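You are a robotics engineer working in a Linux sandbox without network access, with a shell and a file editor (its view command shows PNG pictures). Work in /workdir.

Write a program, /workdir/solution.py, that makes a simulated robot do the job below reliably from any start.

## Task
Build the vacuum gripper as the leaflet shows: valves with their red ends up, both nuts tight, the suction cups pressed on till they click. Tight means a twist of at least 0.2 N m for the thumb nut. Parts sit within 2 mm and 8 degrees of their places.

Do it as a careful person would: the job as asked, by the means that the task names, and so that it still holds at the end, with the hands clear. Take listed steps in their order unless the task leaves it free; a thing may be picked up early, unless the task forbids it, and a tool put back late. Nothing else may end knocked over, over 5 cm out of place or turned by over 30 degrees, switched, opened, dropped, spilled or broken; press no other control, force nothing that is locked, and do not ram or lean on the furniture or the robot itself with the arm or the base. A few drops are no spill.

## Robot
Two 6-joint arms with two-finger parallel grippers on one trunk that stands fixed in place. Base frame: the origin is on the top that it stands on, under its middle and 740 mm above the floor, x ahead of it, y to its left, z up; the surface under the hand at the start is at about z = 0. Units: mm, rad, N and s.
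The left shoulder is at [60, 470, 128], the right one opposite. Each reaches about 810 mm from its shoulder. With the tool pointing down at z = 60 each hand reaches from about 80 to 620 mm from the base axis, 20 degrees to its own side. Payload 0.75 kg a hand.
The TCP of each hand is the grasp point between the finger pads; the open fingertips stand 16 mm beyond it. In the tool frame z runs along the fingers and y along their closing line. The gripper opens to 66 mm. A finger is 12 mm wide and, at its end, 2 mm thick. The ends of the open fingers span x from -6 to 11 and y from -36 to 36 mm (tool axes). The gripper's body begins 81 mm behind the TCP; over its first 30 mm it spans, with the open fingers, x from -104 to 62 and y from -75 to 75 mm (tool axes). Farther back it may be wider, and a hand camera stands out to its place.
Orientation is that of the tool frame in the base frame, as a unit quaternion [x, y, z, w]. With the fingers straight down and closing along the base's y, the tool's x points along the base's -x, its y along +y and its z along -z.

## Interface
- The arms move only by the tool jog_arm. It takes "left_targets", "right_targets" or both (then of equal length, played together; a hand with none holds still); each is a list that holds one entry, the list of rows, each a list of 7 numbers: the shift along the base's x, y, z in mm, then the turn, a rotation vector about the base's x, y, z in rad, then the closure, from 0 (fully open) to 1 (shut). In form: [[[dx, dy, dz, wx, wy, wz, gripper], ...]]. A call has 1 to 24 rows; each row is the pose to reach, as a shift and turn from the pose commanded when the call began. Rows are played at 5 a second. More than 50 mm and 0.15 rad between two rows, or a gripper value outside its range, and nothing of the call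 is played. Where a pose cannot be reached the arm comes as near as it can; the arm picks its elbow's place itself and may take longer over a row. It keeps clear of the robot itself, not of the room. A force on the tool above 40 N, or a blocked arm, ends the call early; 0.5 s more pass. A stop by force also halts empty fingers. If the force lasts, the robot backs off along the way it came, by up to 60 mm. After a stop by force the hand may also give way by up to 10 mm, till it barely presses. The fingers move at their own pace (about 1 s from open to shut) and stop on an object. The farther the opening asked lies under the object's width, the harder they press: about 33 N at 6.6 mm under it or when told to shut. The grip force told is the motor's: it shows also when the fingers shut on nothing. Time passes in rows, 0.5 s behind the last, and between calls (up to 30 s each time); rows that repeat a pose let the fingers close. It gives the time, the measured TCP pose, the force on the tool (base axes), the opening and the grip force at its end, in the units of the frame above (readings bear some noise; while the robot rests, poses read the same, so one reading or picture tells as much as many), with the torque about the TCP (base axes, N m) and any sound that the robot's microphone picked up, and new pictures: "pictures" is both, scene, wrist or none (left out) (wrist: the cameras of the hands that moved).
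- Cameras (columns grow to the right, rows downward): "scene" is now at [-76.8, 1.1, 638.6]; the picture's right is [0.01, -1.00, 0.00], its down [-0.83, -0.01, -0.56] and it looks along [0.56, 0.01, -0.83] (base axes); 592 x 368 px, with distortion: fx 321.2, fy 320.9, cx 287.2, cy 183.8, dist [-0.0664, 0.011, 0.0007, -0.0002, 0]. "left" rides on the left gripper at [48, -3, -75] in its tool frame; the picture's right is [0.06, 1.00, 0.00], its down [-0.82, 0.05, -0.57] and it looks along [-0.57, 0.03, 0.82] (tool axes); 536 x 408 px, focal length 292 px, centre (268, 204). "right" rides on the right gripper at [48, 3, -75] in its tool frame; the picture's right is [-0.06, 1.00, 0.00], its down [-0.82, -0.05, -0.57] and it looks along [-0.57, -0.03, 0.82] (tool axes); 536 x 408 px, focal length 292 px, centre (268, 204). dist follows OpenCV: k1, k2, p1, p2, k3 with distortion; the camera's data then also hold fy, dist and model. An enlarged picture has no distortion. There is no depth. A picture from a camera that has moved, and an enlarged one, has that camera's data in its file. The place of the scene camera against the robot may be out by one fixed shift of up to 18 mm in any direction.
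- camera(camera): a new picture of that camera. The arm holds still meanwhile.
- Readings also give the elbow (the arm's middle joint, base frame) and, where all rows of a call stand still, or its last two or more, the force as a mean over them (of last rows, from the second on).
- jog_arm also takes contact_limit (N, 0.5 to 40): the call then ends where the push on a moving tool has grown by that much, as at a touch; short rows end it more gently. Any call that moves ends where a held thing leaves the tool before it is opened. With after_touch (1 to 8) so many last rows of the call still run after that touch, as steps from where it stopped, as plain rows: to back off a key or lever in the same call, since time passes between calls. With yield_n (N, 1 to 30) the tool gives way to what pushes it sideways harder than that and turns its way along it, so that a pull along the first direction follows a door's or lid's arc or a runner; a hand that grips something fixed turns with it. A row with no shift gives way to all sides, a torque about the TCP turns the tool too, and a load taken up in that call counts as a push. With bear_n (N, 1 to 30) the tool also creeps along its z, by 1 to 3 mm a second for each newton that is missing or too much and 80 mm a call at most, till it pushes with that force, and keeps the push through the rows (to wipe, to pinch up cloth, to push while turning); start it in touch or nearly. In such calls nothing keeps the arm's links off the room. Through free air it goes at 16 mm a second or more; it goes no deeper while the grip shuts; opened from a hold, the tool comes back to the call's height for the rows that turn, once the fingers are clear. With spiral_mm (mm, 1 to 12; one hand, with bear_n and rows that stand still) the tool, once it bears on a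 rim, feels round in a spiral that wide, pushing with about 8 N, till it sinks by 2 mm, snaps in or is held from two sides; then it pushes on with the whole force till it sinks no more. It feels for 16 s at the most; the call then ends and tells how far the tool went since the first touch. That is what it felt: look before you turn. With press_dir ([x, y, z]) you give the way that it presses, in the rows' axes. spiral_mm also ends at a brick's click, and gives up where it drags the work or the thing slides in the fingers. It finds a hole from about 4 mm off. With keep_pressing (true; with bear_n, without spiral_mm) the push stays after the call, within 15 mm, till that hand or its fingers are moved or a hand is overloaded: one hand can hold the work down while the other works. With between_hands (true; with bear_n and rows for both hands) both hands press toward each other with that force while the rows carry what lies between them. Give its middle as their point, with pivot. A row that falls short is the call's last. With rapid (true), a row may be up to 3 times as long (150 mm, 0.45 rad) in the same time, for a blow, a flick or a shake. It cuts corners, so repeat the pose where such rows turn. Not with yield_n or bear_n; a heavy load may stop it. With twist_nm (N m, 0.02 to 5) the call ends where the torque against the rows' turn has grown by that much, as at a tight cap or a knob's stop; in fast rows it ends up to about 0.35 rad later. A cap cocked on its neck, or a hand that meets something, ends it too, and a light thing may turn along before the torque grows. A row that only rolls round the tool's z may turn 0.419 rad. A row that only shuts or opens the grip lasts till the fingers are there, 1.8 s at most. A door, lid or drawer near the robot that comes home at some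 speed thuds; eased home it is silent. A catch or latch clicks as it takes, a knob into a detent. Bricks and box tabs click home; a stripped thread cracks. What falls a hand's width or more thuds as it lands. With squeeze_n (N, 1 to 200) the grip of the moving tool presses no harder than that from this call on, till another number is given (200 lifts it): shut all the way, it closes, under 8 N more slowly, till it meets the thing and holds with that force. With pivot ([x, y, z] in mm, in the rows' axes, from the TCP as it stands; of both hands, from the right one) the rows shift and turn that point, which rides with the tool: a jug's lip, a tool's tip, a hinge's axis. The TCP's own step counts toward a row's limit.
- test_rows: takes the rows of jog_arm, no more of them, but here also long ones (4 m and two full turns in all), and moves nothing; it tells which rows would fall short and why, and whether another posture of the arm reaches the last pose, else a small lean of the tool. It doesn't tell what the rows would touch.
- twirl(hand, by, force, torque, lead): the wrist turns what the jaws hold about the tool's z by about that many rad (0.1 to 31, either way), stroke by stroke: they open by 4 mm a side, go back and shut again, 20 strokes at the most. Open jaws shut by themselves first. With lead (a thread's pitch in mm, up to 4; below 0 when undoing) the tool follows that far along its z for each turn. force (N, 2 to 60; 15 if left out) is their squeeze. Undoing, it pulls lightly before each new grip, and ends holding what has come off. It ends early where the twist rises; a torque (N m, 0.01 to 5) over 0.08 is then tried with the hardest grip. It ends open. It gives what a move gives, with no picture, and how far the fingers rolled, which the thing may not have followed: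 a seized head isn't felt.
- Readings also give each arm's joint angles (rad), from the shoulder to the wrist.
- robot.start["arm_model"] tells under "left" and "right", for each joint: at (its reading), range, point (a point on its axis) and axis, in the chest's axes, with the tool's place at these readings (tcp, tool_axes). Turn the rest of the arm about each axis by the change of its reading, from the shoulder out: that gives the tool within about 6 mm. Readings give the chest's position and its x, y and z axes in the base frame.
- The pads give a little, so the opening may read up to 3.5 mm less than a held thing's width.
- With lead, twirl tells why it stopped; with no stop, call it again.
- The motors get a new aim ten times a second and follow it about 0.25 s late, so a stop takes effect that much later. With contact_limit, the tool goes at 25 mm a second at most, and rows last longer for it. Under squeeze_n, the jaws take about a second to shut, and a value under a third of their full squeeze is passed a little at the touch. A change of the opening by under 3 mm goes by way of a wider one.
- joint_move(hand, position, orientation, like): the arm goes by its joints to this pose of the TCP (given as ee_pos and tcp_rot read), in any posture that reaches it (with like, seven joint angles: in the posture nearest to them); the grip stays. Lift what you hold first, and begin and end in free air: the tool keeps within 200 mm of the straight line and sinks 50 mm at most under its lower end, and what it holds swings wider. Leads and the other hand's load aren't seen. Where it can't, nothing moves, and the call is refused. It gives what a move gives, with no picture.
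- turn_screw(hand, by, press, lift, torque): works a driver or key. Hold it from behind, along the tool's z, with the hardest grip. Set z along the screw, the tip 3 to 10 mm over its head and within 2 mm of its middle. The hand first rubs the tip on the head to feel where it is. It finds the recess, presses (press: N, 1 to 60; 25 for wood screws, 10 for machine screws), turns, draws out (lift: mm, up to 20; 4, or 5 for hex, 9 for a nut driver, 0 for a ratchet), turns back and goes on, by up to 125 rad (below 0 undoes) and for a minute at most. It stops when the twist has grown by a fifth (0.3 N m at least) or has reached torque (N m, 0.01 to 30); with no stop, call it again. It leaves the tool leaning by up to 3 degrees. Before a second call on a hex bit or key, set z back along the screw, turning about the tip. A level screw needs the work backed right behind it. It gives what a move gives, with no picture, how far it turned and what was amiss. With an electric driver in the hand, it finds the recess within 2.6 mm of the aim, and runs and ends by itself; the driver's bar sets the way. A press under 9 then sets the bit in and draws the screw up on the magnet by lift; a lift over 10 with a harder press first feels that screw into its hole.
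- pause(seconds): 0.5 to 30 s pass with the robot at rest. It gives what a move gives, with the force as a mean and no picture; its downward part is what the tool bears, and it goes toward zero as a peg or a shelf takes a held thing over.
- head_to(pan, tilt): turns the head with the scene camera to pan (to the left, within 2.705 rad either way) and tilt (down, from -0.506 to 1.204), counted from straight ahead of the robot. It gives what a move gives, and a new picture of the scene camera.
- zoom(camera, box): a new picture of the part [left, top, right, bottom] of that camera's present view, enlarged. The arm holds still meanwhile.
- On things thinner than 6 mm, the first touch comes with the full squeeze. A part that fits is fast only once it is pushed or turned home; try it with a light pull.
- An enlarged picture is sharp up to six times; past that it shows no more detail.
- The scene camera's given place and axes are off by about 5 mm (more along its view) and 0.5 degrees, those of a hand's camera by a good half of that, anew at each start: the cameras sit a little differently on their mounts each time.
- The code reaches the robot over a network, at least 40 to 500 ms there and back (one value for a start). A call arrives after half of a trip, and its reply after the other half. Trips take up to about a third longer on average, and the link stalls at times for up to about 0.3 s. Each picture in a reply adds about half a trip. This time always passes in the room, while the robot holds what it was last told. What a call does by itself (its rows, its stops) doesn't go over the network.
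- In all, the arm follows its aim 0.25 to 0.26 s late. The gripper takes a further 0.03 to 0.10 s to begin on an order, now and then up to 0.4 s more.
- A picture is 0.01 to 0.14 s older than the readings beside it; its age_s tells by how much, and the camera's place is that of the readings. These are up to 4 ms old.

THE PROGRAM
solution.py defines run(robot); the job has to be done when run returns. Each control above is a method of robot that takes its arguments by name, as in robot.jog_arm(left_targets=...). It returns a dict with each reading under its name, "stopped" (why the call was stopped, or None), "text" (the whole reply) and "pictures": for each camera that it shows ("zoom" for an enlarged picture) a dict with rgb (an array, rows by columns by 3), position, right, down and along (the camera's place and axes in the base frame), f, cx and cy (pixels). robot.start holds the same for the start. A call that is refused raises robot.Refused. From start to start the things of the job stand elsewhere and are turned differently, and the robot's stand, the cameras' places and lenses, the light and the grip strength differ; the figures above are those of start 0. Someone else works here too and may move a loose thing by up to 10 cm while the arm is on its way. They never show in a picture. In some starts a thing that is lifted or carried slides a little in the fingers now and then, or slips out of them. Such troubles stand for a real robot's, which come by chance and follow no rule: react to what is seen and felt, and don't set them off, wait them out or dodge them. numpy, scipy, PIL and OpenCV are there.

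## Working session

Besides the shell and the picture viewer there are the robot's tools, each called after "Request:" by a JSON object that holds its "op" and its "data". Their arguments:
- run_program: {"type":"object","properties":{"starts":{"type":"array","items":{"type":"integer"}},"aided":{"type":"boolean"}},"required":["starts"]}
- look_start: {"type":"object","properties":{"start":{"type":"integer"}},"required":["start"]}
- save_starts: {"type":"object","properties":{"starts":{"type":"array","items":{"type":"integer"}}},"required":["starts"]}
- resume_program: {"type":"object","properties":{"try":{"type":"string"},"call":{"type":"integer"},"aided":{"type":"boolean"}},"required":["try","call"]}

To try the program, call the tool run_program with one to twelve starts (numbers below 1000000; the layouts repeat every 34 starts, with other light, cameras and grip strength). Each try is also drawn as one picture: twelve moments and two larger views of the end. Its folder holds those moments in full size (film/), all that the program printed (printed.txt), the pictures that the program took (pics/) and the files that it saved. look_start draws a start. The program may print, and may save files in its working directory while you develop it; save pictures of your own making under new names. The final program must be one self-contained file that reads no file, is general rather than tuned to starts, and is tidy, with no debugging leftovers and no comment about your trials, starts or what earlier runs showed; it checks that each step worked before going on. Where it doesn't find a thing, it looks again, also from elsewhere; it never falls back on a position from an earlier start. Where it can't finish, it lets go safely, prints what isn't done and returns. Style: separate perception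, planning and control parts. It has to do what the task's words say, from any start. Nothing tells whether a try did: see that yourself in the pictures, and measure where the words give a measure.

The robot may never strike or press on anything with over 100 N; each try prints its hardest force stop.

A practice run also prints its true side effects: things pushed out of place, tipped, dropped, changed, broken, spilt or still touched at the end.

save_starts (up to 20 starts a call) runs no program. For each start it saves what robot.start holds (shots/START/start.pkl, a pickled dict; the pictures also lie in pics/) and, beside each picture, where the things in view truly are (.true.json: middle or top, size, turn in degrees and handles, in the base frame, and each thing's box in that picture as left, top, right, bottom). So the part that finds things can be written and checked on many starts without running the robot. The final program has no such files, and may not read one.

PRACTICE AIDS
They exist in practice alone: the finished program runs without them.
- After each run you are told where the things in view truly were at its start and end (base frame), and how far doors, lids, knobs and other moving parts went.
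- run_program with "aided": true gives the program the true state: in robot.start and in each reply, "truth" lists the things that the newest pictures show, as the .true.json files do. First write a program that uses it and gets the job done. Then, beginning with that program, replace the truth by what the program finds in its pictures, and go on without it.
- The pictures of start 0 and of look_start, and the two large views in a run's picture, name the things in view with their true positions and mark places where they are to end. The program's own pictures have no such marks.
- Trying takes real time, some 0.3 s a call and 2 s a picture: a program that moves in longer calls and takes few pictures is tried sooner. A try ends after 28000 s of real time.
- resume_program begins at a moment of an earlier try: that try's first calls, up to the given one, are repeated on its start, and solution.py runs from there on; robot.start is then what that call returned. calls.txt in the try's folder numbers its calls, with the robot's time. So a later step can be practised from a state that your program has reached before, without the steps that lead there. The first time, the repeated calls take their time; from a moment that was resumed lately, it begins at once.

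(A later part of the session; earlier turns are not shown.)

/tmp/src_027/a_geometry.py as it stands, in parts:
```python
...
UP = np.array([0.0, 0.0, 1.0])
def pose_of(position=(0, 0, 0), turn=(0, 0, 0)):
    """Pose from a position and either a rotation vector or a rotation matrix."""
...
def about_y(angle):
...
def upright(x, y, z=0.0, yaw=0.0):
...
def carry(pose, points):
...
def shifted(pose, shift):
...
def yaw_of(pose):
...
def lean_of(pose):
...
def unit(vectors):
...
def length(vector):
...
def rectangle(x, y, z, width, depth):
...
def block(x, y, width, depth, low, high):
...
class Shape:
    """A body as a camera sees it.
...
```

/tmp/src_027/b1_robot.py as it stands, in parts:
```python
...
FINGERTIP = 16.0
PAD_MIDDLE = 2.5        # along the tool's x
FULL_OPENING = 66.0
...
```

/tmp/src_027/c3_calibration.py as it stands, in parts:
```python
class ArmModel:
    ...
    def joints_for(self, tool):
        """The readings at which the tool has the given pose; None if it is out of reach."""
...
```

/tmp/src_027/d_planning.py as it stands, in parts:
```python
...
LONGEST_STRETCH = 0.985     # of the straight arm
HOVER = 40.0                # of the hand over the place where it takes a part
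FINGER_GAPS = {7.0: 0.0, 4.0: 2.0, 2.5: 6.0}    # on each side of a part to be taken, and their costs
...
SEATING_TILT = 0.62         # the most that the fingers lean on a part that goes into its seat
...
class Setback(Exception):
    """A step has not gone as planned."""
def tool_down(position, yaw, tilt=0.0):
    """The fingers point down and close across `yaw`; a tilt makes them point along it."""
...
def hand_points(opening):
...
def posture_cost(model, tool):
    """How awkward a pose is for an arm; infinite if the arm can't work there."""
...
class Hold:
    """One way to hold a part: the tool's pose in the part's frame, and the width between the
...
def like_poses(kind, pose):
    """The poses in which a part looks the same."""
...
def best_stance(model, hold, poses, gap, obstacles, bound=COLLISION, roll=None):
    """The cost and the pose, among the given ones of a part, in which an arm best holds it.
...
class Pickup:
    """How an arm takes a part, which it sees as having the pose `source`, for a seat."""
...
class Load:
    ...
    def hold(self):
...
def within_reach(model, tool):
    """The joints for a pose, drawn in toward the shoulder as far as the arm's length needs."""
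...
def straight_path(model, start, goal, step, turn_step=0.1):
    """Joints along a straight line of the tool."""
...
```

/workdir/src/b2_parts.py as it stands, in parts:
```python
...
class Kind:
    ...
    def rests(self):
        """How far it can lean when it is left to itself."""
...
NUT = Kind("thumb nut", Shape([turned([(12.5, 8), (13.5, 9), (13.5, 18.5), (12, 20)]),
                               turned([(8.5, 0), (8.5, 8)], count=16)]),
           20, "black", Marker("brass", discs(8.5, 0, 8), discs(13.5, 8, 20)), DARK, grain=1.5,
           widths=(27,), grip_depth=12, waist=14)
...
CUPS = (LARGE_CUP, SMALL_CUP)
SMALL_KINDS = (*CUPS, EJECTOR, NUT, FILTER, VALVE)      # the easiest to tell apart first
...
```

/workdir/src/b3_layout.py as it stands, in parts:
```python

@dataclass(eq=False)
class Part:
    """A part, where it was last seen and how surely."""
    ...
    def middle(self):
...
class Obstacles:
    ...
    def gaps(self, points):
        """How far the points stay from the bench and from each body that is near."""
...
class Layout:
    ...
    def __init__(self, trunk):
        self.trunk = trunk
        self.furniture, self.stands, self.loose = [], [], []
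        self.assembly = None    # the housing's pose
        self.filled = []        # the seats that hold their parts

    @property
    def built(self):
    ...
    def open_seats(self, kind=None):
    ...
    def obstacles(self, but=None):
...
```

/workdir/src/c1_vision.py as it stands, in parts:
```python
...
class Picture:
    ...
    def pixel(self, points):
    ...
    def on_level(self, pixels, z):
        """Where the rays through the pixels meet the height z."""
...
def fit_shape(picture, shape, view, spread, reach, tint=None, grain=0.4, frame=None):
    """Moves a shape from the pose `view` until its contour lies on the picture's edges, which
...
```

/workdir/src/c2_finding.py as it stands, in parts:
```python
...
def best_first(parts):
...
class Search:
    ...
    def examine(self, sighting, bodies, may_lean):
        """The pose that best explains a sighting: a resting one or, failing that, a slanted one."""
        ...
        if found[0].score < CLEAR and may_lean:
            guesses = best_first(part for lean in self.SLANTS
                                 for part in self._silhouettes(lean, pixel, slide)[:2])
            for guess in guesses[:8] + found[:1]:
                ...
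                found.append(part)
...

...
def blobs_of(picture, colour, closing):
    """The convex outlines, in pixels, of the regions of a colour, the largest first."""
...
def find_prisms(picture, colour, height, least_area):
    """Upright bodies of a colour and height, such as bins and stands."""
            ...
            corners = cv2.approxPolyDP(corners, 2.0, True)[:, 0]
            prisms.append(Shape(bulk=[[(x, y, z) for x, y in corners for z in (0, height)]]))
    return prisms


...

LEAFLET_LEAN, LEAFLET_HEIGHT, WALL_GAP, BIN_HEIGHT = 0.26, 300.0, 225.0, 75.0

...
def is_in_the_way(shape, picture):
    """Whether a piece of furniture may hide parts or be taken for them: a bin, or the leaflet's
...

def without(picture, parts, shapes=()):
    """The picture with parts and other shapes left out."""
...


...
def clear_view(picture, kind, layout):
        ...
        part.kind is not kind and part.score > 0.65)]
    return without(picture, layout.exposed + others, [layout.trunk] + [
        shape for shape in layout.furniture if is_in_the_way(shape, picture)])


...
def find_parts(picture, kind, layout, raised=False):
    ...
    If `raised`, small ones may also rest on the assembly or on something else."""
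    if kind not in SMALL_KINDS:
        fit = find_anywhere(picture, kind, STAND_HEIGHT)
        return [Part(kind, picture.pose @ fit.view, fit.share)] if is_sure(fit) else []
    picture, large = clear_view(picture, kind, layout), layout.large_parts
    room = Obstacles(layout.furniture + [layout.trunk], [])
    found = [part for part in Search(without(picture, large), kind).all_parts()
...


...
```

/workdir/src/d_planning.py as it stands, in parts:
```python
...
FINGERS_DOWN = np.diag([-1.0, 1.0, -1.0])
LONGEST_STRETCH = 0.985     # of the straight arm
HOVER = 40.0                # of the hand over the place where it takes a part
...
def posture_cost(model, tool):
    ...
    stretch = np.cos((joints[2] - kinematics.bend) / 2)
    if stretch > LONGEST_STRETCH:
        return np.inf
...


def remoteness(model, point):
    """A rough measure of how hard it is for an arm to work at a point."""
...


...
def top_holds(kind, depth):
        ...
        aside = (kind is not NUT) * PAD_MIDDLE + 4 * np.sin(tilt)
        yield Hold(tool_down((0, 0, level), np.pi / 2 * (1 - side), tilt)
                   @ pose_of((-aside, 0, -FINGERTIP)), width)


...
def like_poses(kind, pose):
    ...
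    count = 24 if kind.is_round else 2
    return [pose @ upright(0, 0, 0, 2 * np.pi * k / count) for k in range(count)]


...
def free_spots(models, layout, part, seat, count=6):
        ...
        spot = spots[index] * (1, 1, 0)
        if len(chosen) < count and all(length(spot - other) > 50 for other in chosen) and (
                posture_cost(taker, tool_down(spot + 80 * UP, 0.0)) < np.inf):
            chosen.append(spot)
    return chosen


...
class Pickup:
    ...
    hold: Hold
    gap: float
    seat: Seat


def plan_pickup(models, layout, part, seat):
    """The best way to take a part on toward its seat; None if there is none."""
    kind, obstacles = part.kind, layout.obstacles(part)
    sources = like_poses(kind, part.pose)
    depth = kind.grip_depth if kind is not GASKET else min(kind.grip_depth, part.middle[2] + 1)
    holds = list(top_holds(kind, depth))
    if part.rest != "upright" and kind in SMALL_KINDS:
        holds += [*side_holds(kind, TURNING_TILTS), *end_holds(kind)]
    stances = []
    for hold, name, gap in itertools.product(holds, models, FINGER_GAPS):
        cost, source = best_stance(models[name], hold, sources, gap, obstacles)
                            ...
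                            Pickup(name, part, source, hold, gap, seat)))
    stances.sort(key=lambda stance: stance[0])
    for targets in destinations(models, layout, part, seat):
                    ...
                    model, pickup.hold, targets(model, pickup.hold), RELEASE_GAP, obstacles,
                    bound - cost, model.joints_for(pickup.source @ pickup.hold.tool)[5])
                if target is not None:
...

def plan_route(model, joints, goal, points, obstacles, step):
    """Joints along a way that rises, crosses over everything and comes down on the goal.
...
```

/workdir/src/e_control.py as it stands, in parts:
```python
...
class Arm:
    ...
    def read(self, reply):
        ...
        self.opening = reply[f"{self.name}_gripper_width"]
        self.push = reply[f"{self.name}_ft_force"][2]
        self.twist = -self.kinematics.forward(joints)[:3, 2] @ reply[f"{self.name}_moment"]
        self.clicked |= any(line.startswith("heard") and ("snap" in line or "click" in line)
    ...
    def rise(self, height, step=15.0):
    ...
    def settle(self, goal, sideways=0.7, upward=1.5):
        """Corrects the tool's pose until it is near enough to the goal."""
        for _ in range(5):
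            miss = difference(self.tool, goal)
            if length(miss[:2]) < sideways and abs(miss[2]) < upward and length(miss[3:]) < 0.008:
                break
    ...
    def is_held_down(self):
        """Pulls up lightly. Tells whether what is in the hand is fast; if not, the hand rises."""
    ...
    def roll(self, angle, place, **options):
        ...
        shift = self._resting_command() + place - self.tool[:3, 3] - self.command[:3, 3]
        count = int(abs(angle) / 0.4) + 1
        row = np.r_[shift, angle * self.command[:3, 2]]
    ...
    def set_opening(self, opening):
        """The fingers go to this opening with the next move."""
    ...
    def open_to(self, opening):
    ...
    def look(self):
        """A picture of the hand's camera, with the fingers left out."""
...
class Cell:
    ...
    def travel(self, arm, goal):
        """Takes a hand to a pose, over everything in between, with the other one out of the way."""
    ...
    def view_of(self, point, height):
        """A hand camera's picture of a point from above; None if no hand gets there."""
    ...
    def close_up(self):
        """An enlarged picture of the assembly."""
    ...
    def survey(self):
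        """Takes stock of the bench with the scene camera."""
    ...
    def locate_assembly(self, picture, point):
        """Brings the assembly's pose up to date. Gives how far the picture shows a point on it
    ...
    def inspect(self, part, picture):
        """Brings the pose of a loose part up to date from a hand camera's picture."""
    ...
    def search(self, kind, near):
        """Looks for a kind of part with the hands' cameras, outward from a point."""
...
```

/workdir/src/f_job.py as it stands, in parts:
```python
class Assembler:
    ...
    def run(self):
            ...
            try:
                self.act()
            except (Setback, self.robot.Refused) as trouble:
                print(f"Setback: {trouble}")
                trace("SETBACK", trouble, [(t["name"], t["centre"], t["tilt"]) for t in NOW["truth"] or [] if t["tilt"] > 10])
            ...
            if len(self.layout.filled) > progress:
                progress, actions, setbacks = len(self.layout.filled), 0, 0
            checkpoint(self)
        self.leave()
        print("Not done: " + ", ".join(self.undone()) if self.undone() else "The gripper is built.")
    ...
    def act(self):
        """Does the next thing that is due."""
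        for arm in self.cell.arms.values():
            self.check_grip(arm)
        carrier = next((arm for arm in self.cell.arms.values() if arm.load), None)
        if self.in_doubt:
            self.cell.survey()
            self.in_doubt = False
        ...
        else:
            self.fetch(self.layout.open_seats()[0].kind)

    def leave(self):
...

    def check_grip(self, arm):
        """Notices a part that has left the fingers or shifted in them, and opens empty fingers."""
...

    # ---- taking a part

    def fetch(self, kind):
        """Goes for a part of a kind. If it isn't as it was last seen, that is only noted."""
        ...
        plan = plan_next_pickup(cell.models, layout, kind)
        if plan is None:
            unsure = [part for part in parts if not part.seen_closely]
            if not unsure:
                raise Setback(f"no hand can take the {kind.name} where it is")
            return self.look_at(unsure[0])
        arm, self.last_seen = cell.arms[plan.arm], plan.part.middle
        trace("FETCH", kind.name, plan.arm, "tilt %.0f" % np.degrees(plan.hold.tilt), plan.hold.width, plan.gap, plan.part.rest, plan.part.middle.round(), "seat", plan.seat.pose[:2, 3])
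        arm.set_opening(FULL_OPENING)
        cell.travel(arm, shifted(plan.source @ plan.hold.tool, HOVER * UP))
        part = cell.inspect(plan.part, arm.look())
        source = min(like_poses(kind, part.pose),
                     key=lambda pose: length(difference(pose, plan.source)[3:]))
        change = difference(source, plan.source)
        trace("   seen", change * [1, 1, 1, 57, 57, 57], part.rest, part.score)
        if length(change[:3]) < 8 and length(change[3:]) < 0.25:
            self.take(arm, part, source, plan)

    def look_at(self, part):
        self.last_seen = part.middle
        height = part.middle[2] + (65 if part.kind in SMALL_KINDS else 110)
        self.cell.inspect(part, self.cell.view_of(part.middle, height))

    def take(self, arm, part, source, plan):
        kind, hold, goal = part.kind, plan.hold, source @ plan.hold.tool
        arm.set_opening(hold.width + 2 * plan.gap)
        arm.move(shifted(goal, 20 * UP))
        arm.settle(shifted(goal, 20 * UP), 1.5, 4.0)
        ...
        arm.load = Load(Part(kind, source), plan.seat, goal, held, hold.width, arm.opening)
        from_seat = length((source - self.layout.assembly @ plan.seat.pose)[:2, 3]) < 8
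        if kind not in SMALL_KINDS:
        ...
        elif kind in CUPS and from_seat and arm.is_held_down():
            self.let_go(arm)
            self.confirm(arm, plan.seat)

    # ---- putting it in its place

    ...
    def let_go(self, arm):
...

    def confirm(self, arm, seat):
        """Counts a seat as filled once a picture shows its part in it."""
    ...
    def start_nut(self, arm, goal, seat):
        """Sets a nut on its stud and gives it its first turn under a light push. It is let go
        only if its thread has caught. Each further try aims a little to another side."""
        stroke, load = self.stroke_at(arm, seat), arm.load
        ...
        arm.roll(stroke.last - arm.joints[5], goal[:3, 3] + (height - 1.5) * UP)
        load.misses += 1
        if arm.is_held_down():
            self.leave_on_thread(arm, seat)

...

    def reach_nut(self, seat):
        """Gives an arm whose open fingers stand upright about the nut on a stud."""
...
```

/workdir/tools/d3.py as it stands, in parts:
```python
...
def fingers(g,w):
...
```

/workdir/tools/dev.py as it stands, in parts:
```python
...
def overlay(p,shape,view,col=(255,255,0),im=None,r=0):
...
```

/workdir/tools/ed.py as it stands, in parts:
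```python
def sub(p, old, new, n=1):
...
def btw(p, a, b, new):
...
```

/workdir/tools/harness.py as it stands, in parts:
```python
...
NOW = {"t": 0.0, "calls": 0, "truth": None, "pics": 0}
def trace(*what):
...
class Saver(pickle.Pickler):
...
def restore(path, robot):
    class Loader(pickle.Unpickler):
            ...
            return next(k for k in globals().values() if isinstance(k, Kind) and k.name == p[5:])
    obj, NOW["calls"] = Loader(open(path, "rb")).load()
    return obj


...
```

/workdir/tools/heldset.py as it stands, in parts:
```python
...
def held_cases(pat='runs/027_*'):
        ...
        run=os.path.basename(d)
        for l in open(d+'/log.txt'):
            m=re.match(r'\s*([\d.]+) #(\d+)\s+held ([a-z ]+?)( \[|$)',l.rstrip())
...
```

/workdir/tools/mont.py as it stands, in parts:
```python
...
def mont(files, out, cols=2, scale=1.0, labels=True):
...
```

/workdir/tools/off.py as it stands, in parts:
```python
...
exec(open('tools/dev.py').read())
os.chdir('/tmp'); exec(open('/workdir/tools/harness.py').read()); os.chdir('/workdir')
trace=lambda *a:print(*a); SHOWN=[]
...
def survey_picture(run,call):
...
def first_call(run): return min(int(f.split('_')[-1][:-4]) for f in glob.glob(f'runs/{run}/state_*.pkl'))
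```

View /workdir/v/a.png

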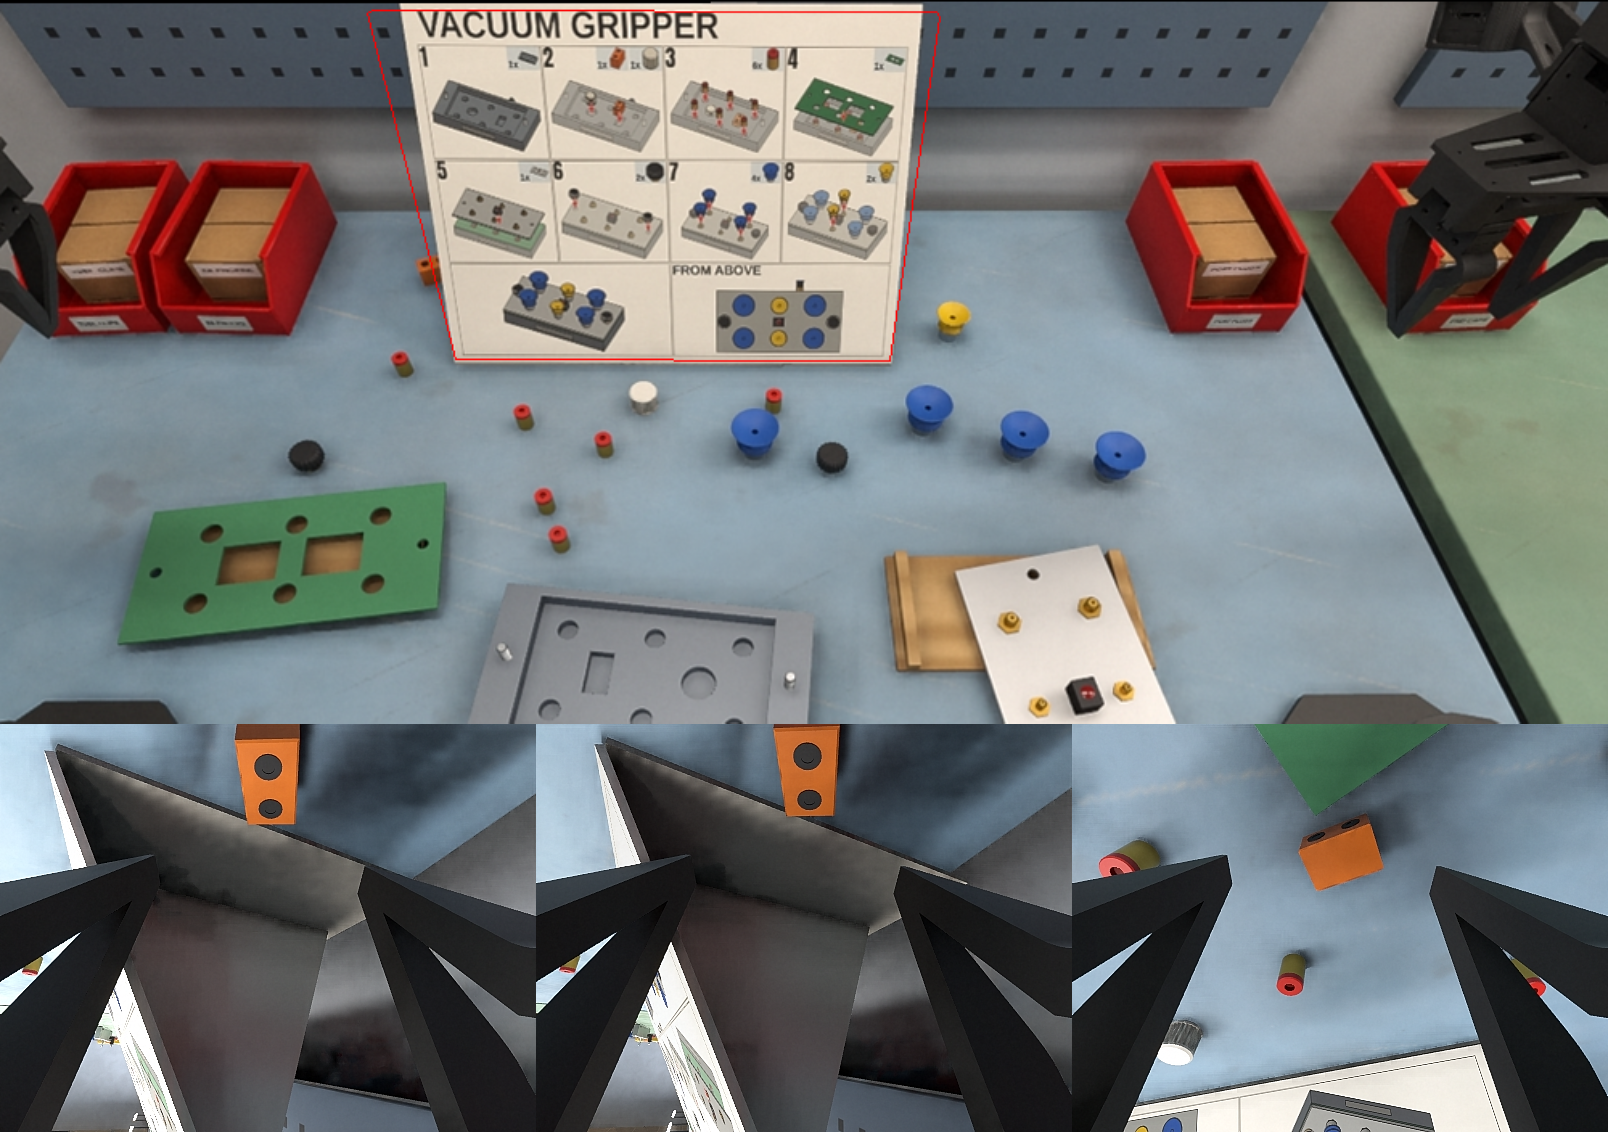

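```bash
cd /workdir && cat > /tmp/t8.py <<'E'
exec(open('/workdir/tools/off.py').read())
ims=[]
for d in sorted(glob.glob('runs/027_start*'))+sorted(glob.glob('runs/026_start*'))[3:]:
    run=d[5:]
    job,p=survey_picture(run,first_call(run)); L=job.layout
    c=L.furniture[0].corners; a,b=c[0],c[3]; across=(b-a)[:2]
    frame=upright(*((a+b)/2)[:2],0,np.arctan2(-across[0],across[1]))
    res=[]
    for lean in (0.26,0.35,0.45):
        sh=Shape(loops=[np.array([(0,-210,0),(0,210,0),(0,210,297),(0,-210,297)],float)],bulk=[block(5,0,4,400,5,290)],spacing=4.0)
        pose=frame@pose_of(turn=about_y(lean))
        fit=fit_shape(p,sh,p.view_of(pose),(5,5,2,0.003,0.1,0.02),14)
        res.append((fit.matched,fit.visible,p.pose@fit.view))
    m,v,pose=max(res,key=lambda r:r[0])
    print(run,round(length(across)),m,v,pose[:3,3].round(),'lean %.3f yaw %.3f'%(lean_of(pose),yaw_of(pose)), 'wall',L.furniture[1].corners[:,0].min().round())
E
python /tmp/t8.py; cat shots/11/pics/*scene*.true.json | head -c 1500
```

```text
027_start0 422 190 190 [567.  -6.   3.] lean 0.505 yaw 0.001 wall 796.0
027_start1 420 193 193 [552. -27.   2.] lean 0.512 yaw -0.074 wall 727.0
027_start10 421 230 230 [569.  50.   3.] lean 0.517 yaw 0.026 wall 783.0
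027_start11 423 251 358 [508.  52.  -1.] lean 0.475 yaw -0.014 wall 722.0
027_start12 422 201 201 [560. -75.   4.] lean 0.510 yaw 0.035 wall 764.0
027_start17 422 190 192 [563.  30.   4.] lean 0.508 yaw 0.025 wall 794.0
027_start18 421 201 201 [555.  20.   4.] lean 0.507 yaw 0.034 wall 766.0
027_start19 421 201 201 [556.  84.   3.] lean 0.510 yaw 0.002 wall 784.0
027_start3 421 190 190 [537.  48.   3.] lean 0.511 yaw -0.001 wall 761.0
027_start4 421 211 211 [539. -29.   4.] lean 0.510 yaw -0.032 wall 749.0
027_start7 420 206 206 [551. -26.   3.] lean 0.514 yaw 0.071 wall 728.0
027_start9 422 203 203 [548. -36.   4.] lean 0.512 yaw 0.027 wall 761.0
026_start13 421 186 186 [542. -89.   3.] lean 0.511 yaw 0.012 wall 727.0
026_start14 418 232 232 [552.  -2.   3.] lean 0.520 yaw -0.003 wall 744.0
026_start15 422 213 213 [516. -46.   4.] lean 0.510 yaw -0.011 wall 708.0
026_start16 420 190 190 [551.  57.   4.] lean 0.501 yaw 0.011 wall 741.0
026_start2 422 216 216 [556. -35.   3.] lean 0.512 yaw -0.010 wall 752.0
026_start4 420 211 211 [539. -29.   4.] lean 0.511 yaw -0.030 wall 713.0
026_start5 422 201 201 [511. -18.   3.] lean 0.518 yaw 0.006 wall 703.0
026_start6 421 225 225 [557. -61.   4.] lean 0.510 yaw 0.041 wall 720.0
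026_start9 421 203 203 [548. -37.   4.] lean 0.510 yaw 0.023 wall 723.0
{"time_s": 0.0, "things": [{"name": "gripper housing", "centre": [165.0, 66.0, 24.0], "size": [240.0, 140.0, 47.0], "yaw": 84.0, "tilt": 0, "foot_top_z": [0.0, 47.0], "box": [214, 198, 318, 260]}, {"name": "check valve", "centre": [491.0, 314.0, 11.0], "size": [15.0, 15.0, 22.0], "yaw": -118.0, "tilt": 0, "foot_top_z": [0.0, 22.0], "box": [197, 129, 204, 137]}, {"name": "check valve", "centre": [335.0, 161.0, 11.0], "size": [15.0, 15.0, 22.0], "yaw": -12.0, "tilt": 0, "foot_top_z": [0.0, 22.0], "box": [236, 171, 243, 178]}, {"name": "check valve", "centre": [427.0, 191.0, 11.0], "size": [15.0, 15.0, 22.0], "yaw": 89.0, "tilt": 0, "foot_top_z": [0.0, 22.0], "box": [232, 146, 237, 153]}, {"name": "check valve", "centre": [298.0, 145.0, 11.0], "size": [15.0, 15.0, 22.0], "yaw": 148.0, "tilt": 0, "foot_top_z": [0.0, 22.0], "box": [240, 182, 247, 190]}, {"name": "check valve", "centre": [445.0, -37.0, 11.0], "size": [15.0, 15.0, 22.0], "yaw": 22.0, "tilt": 0, "foot_top_z": [0.0, 22.0], "box": [306, 144, 310, 152]}, {"name": "check valve", "centre": [396.0, 115.0, 11.0], "size": [15.0, 15.0, 22.0], "yaw": -166.0, "tilt": 0, "foot_top_z": [0.0, 22.0], "box": [255, 154, 260, 163]}, {"name": "filter cartridge", "centre": [450.0, 83.0, 11.0], "size": [25.0, 25.0, 22.0], "yaw": 84.0, "tilt": 0, "foot_top_z": [0.0, 22.0], "box": [265, 140, 273, 151]}, {"name": "ejector cartridge", "centre": [622.0, 307.0, 11.0], "size": [18.0, 32.0, 22.0], "yaw": -158.0, "tilt": 0, "foot_top_z": [0.0, 22
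```

```bash
cd /workdir
cat > /tmp/e1.py <<'E'
exec(open('/workdir/tools/ed.py').read())
# ---- furniture
btw('c2_finding.py','LEAFLET_LEAN, LEAFLET_HEIGHT','def without(','''LEAFLET_LEAN, LEAFLET_HEIGHT, EASEL_DEPTH, WALL_GAP, BIN_HEIGHT = 0.51, 300.0, 190.0, 225.0, 75.0


def find_leaflet(picture):
    """The leaflet at the back of the bench; and, with some margin, its easel and the wall."""
    for outline in blobs_of(picture, "white", 9)[:3]:
        foot = picture.on_level(outline, 0)
        if foot[:, 0].min() < 400 or np.ptp(foot[:, 1]) < 250:
            continue
        front = foot[foot[:, 0] < foot[:, 0].min() + 100]
        ends = front[[np.argmin(front[:, 0] + sign * front[:, 1]) for sign in (1, -1)]]
        across = ends[1] - ends[0]
        frame, width = upright(*ends.mean(axis=0), np.arctan2(-across[0], across[1])), length(across)
        sheet = block(2, 0, 4, width, 0, LEAFLET_HEIGHT) @ about_y(LEAFLET_LEAN).T
        easel = np.r_[sheet * (1, 1 + 10 / width, 1) + (-8, 0, 0),
                      rectangle(EASEL_DEPTH, 0, 0, 4, width + 10)]
        wall = block(WALL_GAP + 25, 0, 50, 1500, 0, 800)
        return [Shape([carry(frame, sheet)]), Shape(bulk=[carry(frame, easel), carry(frame, wall)])]
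    return []


def find_furniture(picture):
    """The leaflet, the wall and the bins. What has colours like those of the parts is outlined."""
    return find_leaflet(picture) + find_prisms(picture, "red", BIN_HEIGHT, 2500)


''')
sub('c2_finding.py','prisms.append(Shape(bulk=[[(x, y, z) for x, y in corners for z in (0, height)]]))','prisms.append(Shape([[(x, y, z) for x, y in corners for z in (0, height)]]))')
sub('c2_finding.py','''    return without(picture, layout.exposed + others, [layout.trunk] + [
        shape for shape in layout.furniture if is_in_the_way(shape, picture)])''','''    return without(picture, layout.exposed + others,
                   [layout.trunk] + [shape for shape in layout.furniture if shape.outlined])''')
sub('c2_finding.py','''            guesses = best_first(part for lean in self.SLANTS
''','''            guesses = best_first(part for lean in self.SLANTS if lean < self.kind.rests[-1]
''')
sub('b3_layout.py','''        self.filled = []        # the seats that hold their parts
''','''        self.filled = []        # the seats that hold their parts
        self.failed_grips = []  # the tool's poses at which a part couldn't be taken
''')
# ---- planning
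sub('d_planning.py','LONGEST_STRETCH = 0.985     # of the straight arm','STRETCHES = 0.34, 0.985     # the least and the most, as shares of the straight arm')
btw('d_planning.py','    if stretch > LONGEST_STRETCH:','def remoteness','''    if not STRETCHES[0] < stretch < STRETCHES[1]:
        return np.inf
    return (30 * max(stretch - 0.92, 0.42 - stretch, 0) + 0.15 * abs(joints[5])
            + 0.5 * abs(joints[3]))


''')
sub('d_planning.py','''            yield Hold(tool_down((0, 0, level), np.pi / 2 * (1 - side), tilt)
                       @ pose_of((-PAD_MIDDLE, 0, min(0.25 * width, 9) - FINGERTIP)), width)''','''            beyond = min(0.25 * min(width, *kind.widths), 9)
            yield Hold(tool_down((0, 0, level), np.pi / 2 * (1 - side), tilt)
                       @ pose_of((-PAD_MIDDLE, 0, beyond - FINGERTIP)), width)''')
sub('d_planning.py','''    return [pose @ upright(0, 0, 0, 2 * np.pi * k / count) for k in range(count)]''','''    ends = [pose] + [pose @ pose_of((0, 0, kind.height), (np.pi, 0, 0))] * kind.is_reversible
    return [end @ upright(0, 0, 0, 2 * np.pi * k / count) for end in ends for k in range(count)]''')
sub('d_planning.py','''        if len(chosen) < count and all(length(spot - other) > 50 for other in chosen) and (
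                posture_cost(taker, tool_down(spot + 80 * UP, 0.0)) < np.inf):
            chosen.append(spot)''','''        if (len(chosen) < count and all(length(spot - other) > 50 for other in chosen)
                and all(length((spot - model.kinematics.shoulder)[:2]) > 250
                        for model in models.values())
                and posture_cost(taker, tool_down(spot + 80 * UP, 0.0)) < np.inf):
            chosen.append(spot)''')
sub('d_planning.py','''    gap: float
    seat: Seat

''','''    gap: float
    seat: Seat

    @property
    def tool(self):
        return self.source @ self.hold.tool


def is_untried(tool, layout):
    return all(length(change[:3]) > 12 or length(change[3:]) > 0.3
               for change in (difference(tool, failed) for failed in layout.failed_grips))

''')
btw('d_planning.py','    for hold, name, gap in itertools.product(holds, models, FINGER_GAPS):','    stances.sort(','''    for hold in holds:
        untried = [pose for pose in sources if is_untried(pose @ hold.tool, layout)]
        for name, gap in itertools.product(models, FINGER_GAPS):
            cost, source = best_stance(models[name], hold, untried, gap, obstacles)
            if source is not None:
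                lean = max(np.pi - lean_of(source @ hold.tool), min(hold.tilt, SEATING_TILT))
                stances.append((cost + 5 * lean + FINGER_GAPS[gap],
                                Pickup(name, part, source, hold, gap, seat)))
''')
sub('d_planning.py','model.joints_for(pickup.source @ pickup.hold.tool)[5])','model.joints_for(pickup.tool)[5])')
sub('d_planning.py','''@dataclass
class Load:''','''def plan_hover(model, layout, pickup):
    """Where the open hand waits over a part: if there is room, back along its fingers, so that
    its camera has the part in full view."""
    above = shifted(pickup.tool, HOVER * UP)
    back = shifted(above, -1.25 * HOVER * above[:3, 2] * (1, 1, 0))
    room = layout.obstacles(pickup.part).gaps(carry(back, hand_points(FULL_OPENING))).min()
    return back if room > 8 and posture_cost(model, back) < np.inf else above


@dataclass
class Load:''')
btw('d_planning.py','def plan_route(',None,'''def sweep(model, start, goal, step):
    """Poses along an even turn of the joints, at an evenly changing height."""
    first, last = within_reach(model, start), within_reach(model, goal)
    count = max(1.2 * length(goal[:3, 3] - start[:3, 3]) / step, abs(last - first).max() / 0.1)
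    poses = []
    for share in np.linspace(0, 1, int(np.ceil(count)) + 1)[1:]:
        poses.append(model.tool(first + share * (last - first)))
        poses[-1][2, 3] = start[2, 3] + share * (goal[2, 3] - start[2, 3])
    return poses


def drawn_in(model, tool, radius):
    """The pose, shifted so that the wrist is no farther from the waist's axis than the radius."""
    outward = (carry(tool, (0, 0, -model.kinematics.hand)) - model.kinematics.shoulder) * (1, 1, 0)
    return shifted(tool, -max(length(outward) - radius, 0) * unit(outward))


def plan_route(model, joints, goal, points, obstacles, step):
    """Joints along a way that rises, crosses over everything and comes down on the goal; where
    something stands too high, the arm draws in first. `points` lie on the hand and its load."""
    start = model.tool(joints)
    hangs = max(pose[2, 3] - carry(pose, points)[:, 2].min() for pose in (start, goal))
    best = (-np.inf, None, None)
    for level, radius in itertools.product((60, 80, 105, 150), (np.inf, 450, 370, 290)):
        first, last = (shifted(pose, max(level + hangs - pose[2, 3], 0) * UP)
                       for pose in (start, goal))
        corners = first, drawn_in(model, first, radius), drawn_in(model, last, radius), last
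        across = [first] + [pose for leg in itertools.pairwise(corners)
                            for pose in sweep(model, *leg, step)]
        rooms = [obstacles.gaps(carry(pose, points)).min() for pose in across]
        if min(rooms) > best[0] + 1:
            best = (min(rooms), rooms[0], across)
        if min(rooms) >= 17:
            break
    room, room_at_start, across = best
    trace("   route", room, room_at_start) if room < 12 else 0
    if room < min(room_at_start, 0) - 2:
        raise Setback("there is no free way for the hand")
    return (straight_path(model, start, across[0], step)
            + [within_reach(model, pose) for pose in across[1:]]
            + straight_path(model, across[-1], goal, 0.6 * step))
''')
# ---- control
sub('e_control.py','''        self.push = reply[f"{self.name}_ft_force"][2]
''','''        self.force = np.array(reply[f"{self.name}_ft_force"])
''')
sub('e_control.py','self.push','self.force[2]',0)
sub('e_control.py','''        """Corrects the tool's pose until it is near enough to the goal."""
        for _ in range(5):
            miss = difference(self.tool, goal)
''','''        """Corrects the tool's pose until it is near enough to the goal, or presses on something."""
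        for _ in range(5):
            miss = difference(self.tool, goal)
            if (self.force[2] > 12 or length(self.force) > 22) and self.force @ miss[:3] > 0:
                trace("   settle pressed", self.force, miss[:3])
                break
''')
sub('e_control.py','count = int(abs(angle) / 0.4) + 1','count = int(max(abs(angle) / 0.4, length(shift) / 1.8)) + 1')
sub('e_control.py','''        count = int(max(abs(angle) / 0.4, length(shift) / 1.8)) + 1
''','''        count = min(int(max(abs(angle) / 0.4, length(shift) / 1.8)) + 1, self.MOST_ROWS)
''')
# ---- job
sub('f_job.py','self.check_grip(arm)','self.check_hand(arm)',0)
btw('f_job.py','    def check_grip(','    # ---- taking a part','''    def check_hand(self, arm):
        """Notices a part that has left the fingers, has shifted in them or is fast in its seat.
        Opens empty fingers."""
        load = arm.load
        if load and arm.opening < 2.5:
            print(f"Setback: the {load.part.kind.name} has slipped out of the {arm.name} hand")
            trace("LOST", load.part.kind.name, arm.tool[:3, 3])
            arm.load, self.last_seen, self.in_doubt = None, arm.tool[:3, 3], True
        elif load and self.may_be_fast(arm) and arm.is_held_down():
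            self.leave_seated(arm, load.seat)
        elif load and abs(arm.opening - load.opening) > 2.0:
            load.may_seat = False
        if arm.load is None and arm.closure == 1:
            arm.open_to(arm.opening + 12)

    def may_be_fast(self, arm):
        """Whether the hand holds a nut on its stud or a cup on its nipple."""
        seat = arm.load.seat
        miss = difference(arm.tool @ arm.load.held, self.layout.assembly @ seat.pose)
        return seat.kind in (NUT, *CUPS) and length(miss[:2]) < 8 and miss[2] < seat.entry + 4

''')
btw('f_job.py','''        if plan is None:
            unsure''','    def look_at(','''        if plan is None:
            unsure = [part for part in parts if not part.seen_closely]
            if unsure:
                return self.look_at(unsure[0])
            layout.failed_grips.clear()
            raise Setback(f"no hand can take the {kind.name} where it is")
        try:
            self.go_for(cell.arms[plan.arm], plan)
        except Setback:
            layout.failed_grips.append(plan.tool)
            raise

    def go_for(self, arm, plan):
        cell, kind, self.last_seen = self.cell, plan.part.kind, plan.part.middle
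        trace("FETCH", kind.name, plan.arm, "tilt %.0f" % np.degrees(plan.hold.tilt), plan.hold.width, plan.gap, plan.part.rest, plan.part.middle.round(), "seat", plan.seat.pose[:2, 3])
        arm.set_opening(FULL_OPENING)
        cell.travel(arm, plan_hover(arm.model, self.layout, plan))
        part = cell.inspect(plan.part, arm.look())
        source = min(like_poses(kind, part.pose),
                     key=lambda pose: length(difference(pose, plan.source)[3:]))
        change = difference(source, plan.source)
        trace("   seen", change * [1, 1, 1, 57, 57, 57], part.rest, part.score)
        if length(change[:3]) < 8 and length(change[3:]) < 0.25:
            self.take(arm, part, source, plan)

''')
btw('f_job.py','        from_seat = length(','    # ---- putting it','''        if kind not in SMALL_KINDS:
            arm.rise(30, 8.0)
            self.cell.locate_assembly(self.cell.close_up(), self.layout.assembly[:3, 3])

''')
sub('f_job.py','''            self.let_go(arm)
            self.confirm(arm, seat)''','''            self.leave_seated(arm, seat)''',0)
sub('f_job.py','''    def confirm(self''','''    def leave_seated(self, arm, seat):
        """Lets go of a part in its seat. A nut is still to be tightened."""
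        if seat.kind is NUT:
            arm.load, self.slack_nut = None, seat
            self.layout.filled.append(seat)
            arm.open_to(self.NUT_OPENING)
        else:
            self.let_go(arm)
            self.confirm(arm, seat)

    def confirm(self''')
btw('f_job.py','''        load.misses += 1
        if arm.is_held_down():''','    def reach_nut','''        load.misses += 1

''')
sub('f_job.py','''        """Sets a nut on its stud and gives it its first turn under a light push. It is let go
        only if its thread has caught. Each further try aims a little to another side."""''','''        """Sets a nut on its stud and gives it its first turn under a light push, so that its
        thread catches. Each further try aims a little to another side."""''')
sub('f_job.py','''        for arm in self.cell.arms.values():
            self.check_hand(arm)
        carrier = next((arm for arm in self.cell.arms.values() if arm.load), None)
        if self.in_doubt:''','''        carrier = next((arm for arm in self.cell.arms.values() if arm.load), None)
        if self.in_doubt:''')
sub('f_job.py','''            try:
                self.act()
''','''            try:
                for arm in self.cell.arms.values():
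                    self.check_hand(arm)
                self.act()
''')
sub('f_job.py','''        else:
            self.fetch(self.layout.open_seats()[0].kind)''','''        elif self.layout.open_seats():
            self.fetch(self.layout.open_seats()[0].kind)''')
sub('f_job.py','''                progress, actions, setbacks = len(self.layout.filled), 0, 0
''','''                progress, actions, setbacks = len(self.layout.filled), 0, 0
                self.layout.failed_grips.clear()
''')
s=open('/workdir/tools/harness.py').read()
s=s.replace('''    obj, NOW["calls"] = Loader(open(path, "rb")).load()
''','''    obj, NOW["calls"] = Loader(open(path, "rb")).load()
    obj.layout.__dict__.setdefault("failed_grips", [])
''')
open('/workdir/tools/harness.py','w').write(s)
E
python /tmp/e1.py && grep -n "push" src/*.py | head; cat tools/surv.py
```

```text
src/f_job.py:263:        """Sets a nut on its stud and gives it its first turn under a light push, so that its
__name__='x'
exec(open('/workdir/tools/dims2.py').read())
trunk=trunk_shape([(60,470,128),(60,-470,128)])
for s in (1,2,6,7,9,12):
    rec=pickle.load(open(f'runs/007_start{s}/rec.pkl','rb'))
    p=stitched([Picture(d) for d in rec['pics'][1:5]])
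    t=time.process_time()
    for k in (GASKET,PLATE,HOUSING):
        fit=find_anywhere(p,k); p.cover(k.shape,p.pose@fit.view,3)
    fu=find_furniture(p); p.cover(trunk,np.eye(4),12)
    print(s,' | '.join(k.name[:7]+' '+' '.join((q.rest[:2] if q.rest!='upright' else '')+'%d'%(100*q.score)+('' if q.score>.6 and q.rest=='upright' else str(q.middle[:2].round())) for q in find_on_bench(p,k,fu)) for k in SMALL_KINDS), round(time.process_time()-t,1))
```

```bash
cd /workdir && cat > tools/surv.py <<'E'
exec(open('/workdir/tools/off.py').read())
import re,collections
OUT=[]; trace=lambda *a:OUT.append(a); ims=[]; t0=time.time(); lows=collections.defaultdict(list)
for d in sorted(glob.glob(sys.argv[1])):
    run=os.path.basename(d); seen=set()
    calls=[int(re.search(r'#(\d+)',l)[1]) for l in open(d+'/log.txt') if ' survey ' in l]
    for call in calls:
        if not os.path.exists(f'{d}/state_{call}.pkl'): continue
        try: job,p=survey_picture(run,call)
        except Exception as e: print(run,call,'skip',repr(e)[:40]); continue
        c=job.cell; L=job.layout; c.mistaken=[]
        key=(len(L.filled),tuple(sorted(tuple((q.middle[:2]/40).round()) for q in L.loose)))
        if key in seen: continue
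        seen.add(key)
        c.overview=lambda:p; t1=time.time()
        try: c.survey()
        except Setback as e: print(run,call,e); continue
        want=collections.Counter(s.kind.name for s in L.open_seats())-collections.Counter(a.load.part.kind.name for a in c.arms.values() if a.load)
        miss=want-collections.Counter(q.kind.name for q in L.loose)
        odd=[q for q in L.loose if q.is_astray or q.score<0.6]
        for q in L.loose:
            if q not in odd: lows[q.kind.name].append(q.score)
        if miss or odd: print(run[4:],call,'missing',dict(miss),'%.1fs'%(time.time()-t1),*['| %d %s %s %d %.2f'%(len(ims)+i,q.kind.name,q.middle.round().astype(int),57.3*lean_of(q.pose),q.score) for i,q in enumerate(odd)])
        for q in odd:
            m=p.pixel(q.middle).astype(int).clip(0,p.size-1); h=32 if q.kind in SMALL_KINDS else 128
            im=overlay(p,q.kind.shape,p.view_of(q.pose))
            im=cv2.resize(np.pad(im,((h,h),(h,h),(0,0)))[m[1]:m[1]+2*h,m[0]:m[0]+2*h],(160,160),interpolation=cv2.INTER_CUBIC)
            cv2.putText(im,str(len(ims)),(2,14),0,0.5,(255,255,255)); ims.append(im)
        SHOWN.clear()
print({k:(len(v),round(min(v),2),round(float(np.median(v)),2)) for k,v in lows.items()})
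mont(ims,sys.argv[2],11,1.0); print(time.time()-t0)
E
(python tools/surv.py 'runs/026_start*' v/b.png > /tmp/s26.txt 2>&1 &) ; timeout 570 python tools/surv.py 'runs/027_start*' v/a.png 2>&1 | cut -c1-260 | tail -70
```

```text
start0 33 missing {} 2.9s | 0 ejector [472 147  11] 180 0.72
start0 200 missing {} 3.6s | 1 gasket [335 176  25] 16 0.83
start0 435 missing {} 0.8s | 2 large cup [269  59  57] 0 0.97
start0 514 missing {} 0.4s | 3 small cup [ 325 -108   12] 76 0.72
start1 33 missing {} 3.0s | 4 ejector [410 212  11] 180 0.76
start1 228 missing {'large cup': 1} 2.6s | 5 cup plate [ 349 -203   37] 11 0.92
start1 281 missing {} 1.2s | 6 thumb nut [ 204 -119   10] 180 0.86
start1 542 missing {} 0.6s | 7 large cup [156  53  16] 74 0.87
start10 33 missing {} 2.7s | 8 ejector [431 395  11] 180 0.72
start10 129 missing {} 3.7s | 9 valve [274  87  27] 0 0.90
start10 500 missing {'small cup': 1} 0.5s
start10 543 missing {'small cup': 1} 0.5s
start11 33 missing {} 4.9s | 10 small cup [ 548 -230   12] 76 0.77 | 11 ejector [634 309  11] 180 0.47
start11 92 missing {} 3.8s | 12 small cup [ 548 -230   12] 76 0.77 | 13 ejector [632 303   9] 90 0.59
start11 110 missing {} 3.6s | 14 small cup [ 548 -230   12] 76 0.77 | 15 ejector [378 245  11] 180 0.76
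start12 161 missing {} 4.2s | 16 valve [327 -63  24] 90 0.67
start12 220 missing {} 3.2s | 17 valve [327 -63  24] 90 0.68
start17 78 missing {} 3.4s | 18 filter [253 370  12] 90 0.89
start17 253 missing {} 2.2s | 19 gasket [329 175  24] 6 0.97
start17 303 missing {} 1.8s | 20 cup plate [182 -28  33] 19 0.98
start17 531 missing {} 0.6s | 21 large cup [ 383 -105   18] 180 0.88 | 22 small cup [ 347 -136   12] 76 0.79
start17 605 missing {} 0.6s | 23 large cup [ 383 -105   18] 180 0.89 | 24 small cup [ 347 -136   12] 76 0.79
start17 716 missing {} 0.4s | 25 large cup [ 383 -105   18] 180 0.89 | 26 small cup [ 347 -136   12] 76 0.79
start18 50 missing {} 2.7s | 27 ejector [217 -26  41] 0 0.87
start19 33 missing {} 2.3s | 28 ejector [529 349  11] 180 0.79
start19 151 missing {} 2.3s | 29 valve [327 106  24] 90 0.75
start19 176 missing {} 2.1s | 30 valve [327 106  24] 90 0.75
start19 385 missing {} 0.9s | 31 thumb nut [322 163  52] 90 0.80
start3 48 missing {} 3.7s | 32 valve [398 199  11] 0 0.53
start3 138 missing {} 2.9s | 33 valve [288 121  24] 90 0.87
start3 294 missing {} 1.3s | 34 cup plate [242 -68  50] 12 0.97
start4 34 missing {} 3.0s | 35 large cup [ 430 -350   18] 180 0.78 | 36 ejector [479 341  11] 180 0.77
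start4 63 missing {} 2.9s | 37 large cup [ 430 -350   18] 180 0.78 | 38 filter [258  30  27] 0 0.88
start4 145 missing {} 3.5s | 39 large cup [ 430 -350   18] 180 0.78 | 40 valve [193  27  24] 90 0.80
start4 241 missing {} 2.5s | 41 large cup [ 430 -350   18] 180 0.78 | 42 valve [319 404   8] 90 0.82
start4 347 missing {} 2.5s | 43 cup plate [ 312 -242   45] 0 0.98 | 44 large cup [ 217 -140   58] 180 0.81
start4 386 missing {} 1.4s | 45 large cup [ 430 -350   18] 180 0.77
start4 489 missing {} 0.8s | 46 large cup [ 430 -350   18] 180 0.78
start4 532 missing {'small cup': 1} 2.8s | 47 large cup [ 259 -179   16] 74 0.88 | 48 large cup [ 430 -350   18] 180 0.78 | 49 thumb nut [ 370 -258   49] 0 0.96
start7 33 missing {} 3.1s | 50 ejector [427 353   9] 90 0.75
start7 489 missing {} 1.3s | 51 thumb nut [  92 -302   14] 90 0.85
start9 154 missing {} 2.3s | 52 valve [335  24   8] 90 0.78
{'gasket': (30, 0.96, 0.98), 'cup plate': (34, 0.94, 0.98), 'large cup': (217, 0.89, 0.97), 'small cup': (119, 0.79, 0.86), 'thumb nut': (97, 0.67, 0.81), 'filter': (17, 0.9, 0.96), 'valve': (131, 0.74, 0.84), 'ejector': (7, 0.64, 0.73)}
155.27064895629883
```

View /workdir/v/a.png

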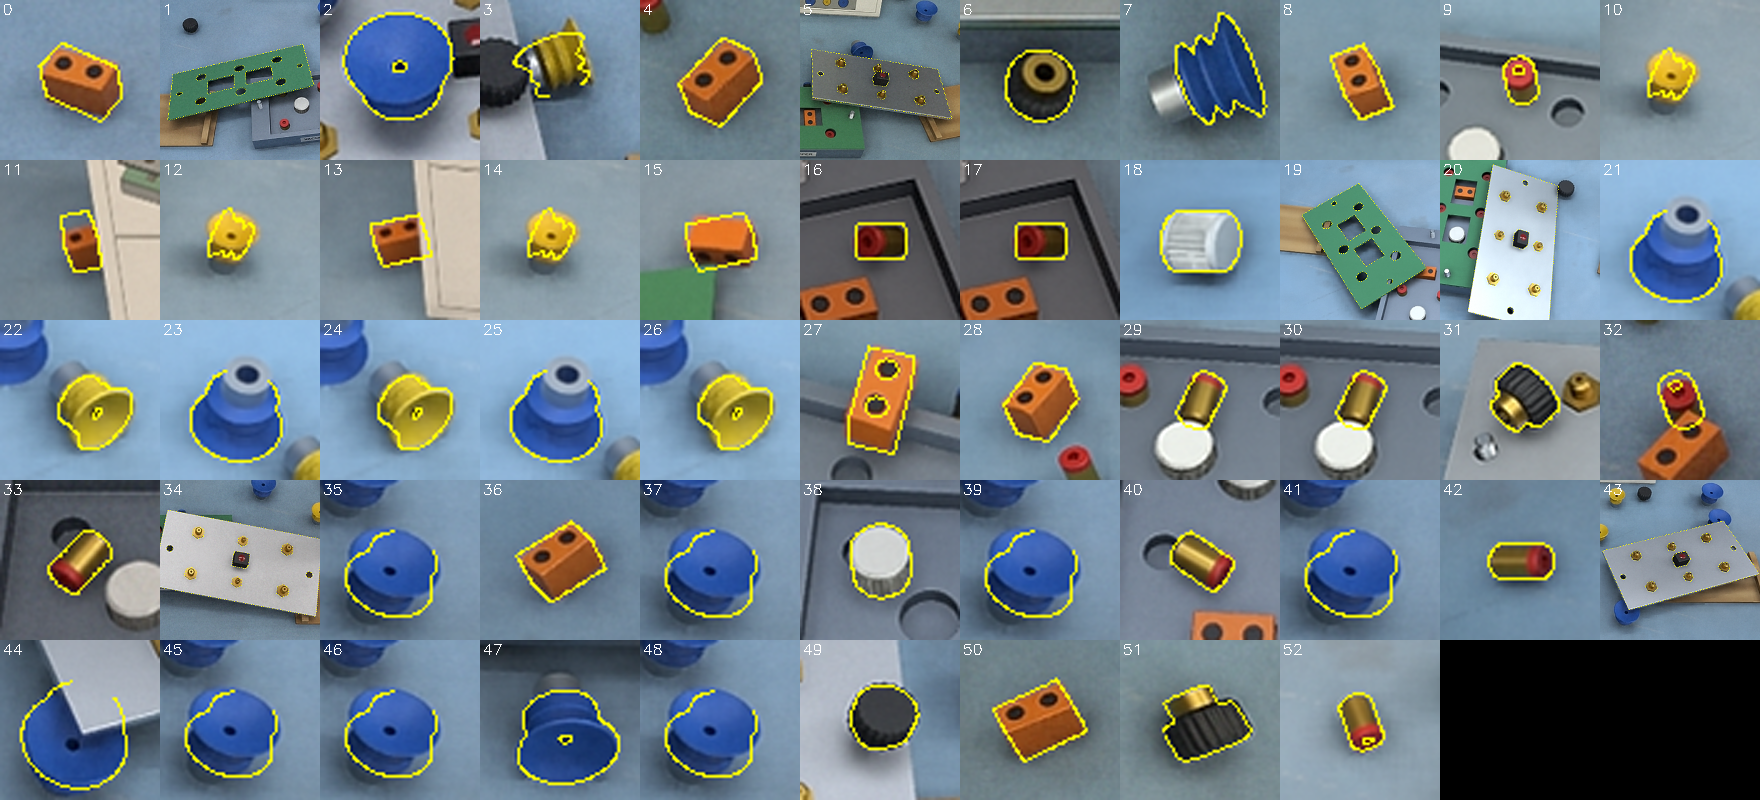

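```bash
cut -c1-240 /tmp/s26.txt | tail -32
```

```text
start10 33 missing {} 2.3s | 0 ejector [431 396  11] 180 0.72
start10 100 missing {} 1.9s | 1 valve [449  84   8] 90 0.68
start10 204 missing {} 1.7s | 2 valve [449  84   8] 90 0.68
start10 237 missing {} 1.8s | 3 valve [ 89 -72   8] 90 0.73
start11 33 missing {} 3.4s | 4 ejector [637 309   9] 90 0.43
start12 290 missing {} 3.5s | 5 thumb nut [ 149 -111   57] 0 0.94
start12 313 missing {} 3.2s | 6 thumb nut [ 180 -149   57] 0 0.96
start12 334 missing {} 3.2s | 7 thumb nut [ 227 -192   57] 0 0.96
start14 33 missing {} 2.8s | 8 ejector [454 478  11] 180 0.76
start15 34 missing {} 3.6s | 9 small cup [ 109 -376   16] 180 0.85 | 10 ejector [437 159  11] 180 0.74
start15 239 missing {} 1.6s | 11 small cup [ 109 -376   16] 180 0.85
start2 33 missing {} 3.4s | 12 ejector [405 -35  11] 180 0.69 | 13 filter [341 120  12] 90 0.74
start4 33 missing {} 3.4s | 14 large cup [ 430 -348   18] 180 0.76 | 15 ejector [480 341  11] 180 0.81
start4 151 missing {} 4.4s | 16 large cup [ 430 -348   18] 180 0.76 | 17 valve [132   6  24] 90 0.75
start4 262 missing {} 3.9s | 18 large cup [ 430 -348   18] 180 0.76 | 19 valve [131   7  24] 90 0.76
start4 329 missing {} 3.3s | 20 large cup [ 430 -348   18] 180 0.77 | 21 valve [131   7  24] 90 0.78
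start9 292 missing {} 1.6s | 22 thumb nut [ 87 -88  57] 0 0.94
{'gasket': (19, 0.97, 0.99), 'cup plate': (19, 0.97, 0.98), 'large cup': (124, 0.95, 0.97), 'small cup': (62, 0.77, 0.86), 'thumb nut': (60, 0.66, 0.79), 'filter': (11, 0.86, 0.95), 'valve': (83, 0.74, 0.83), 'ejector': (6, 0.65, 0.73)}
90.85495567321777
```

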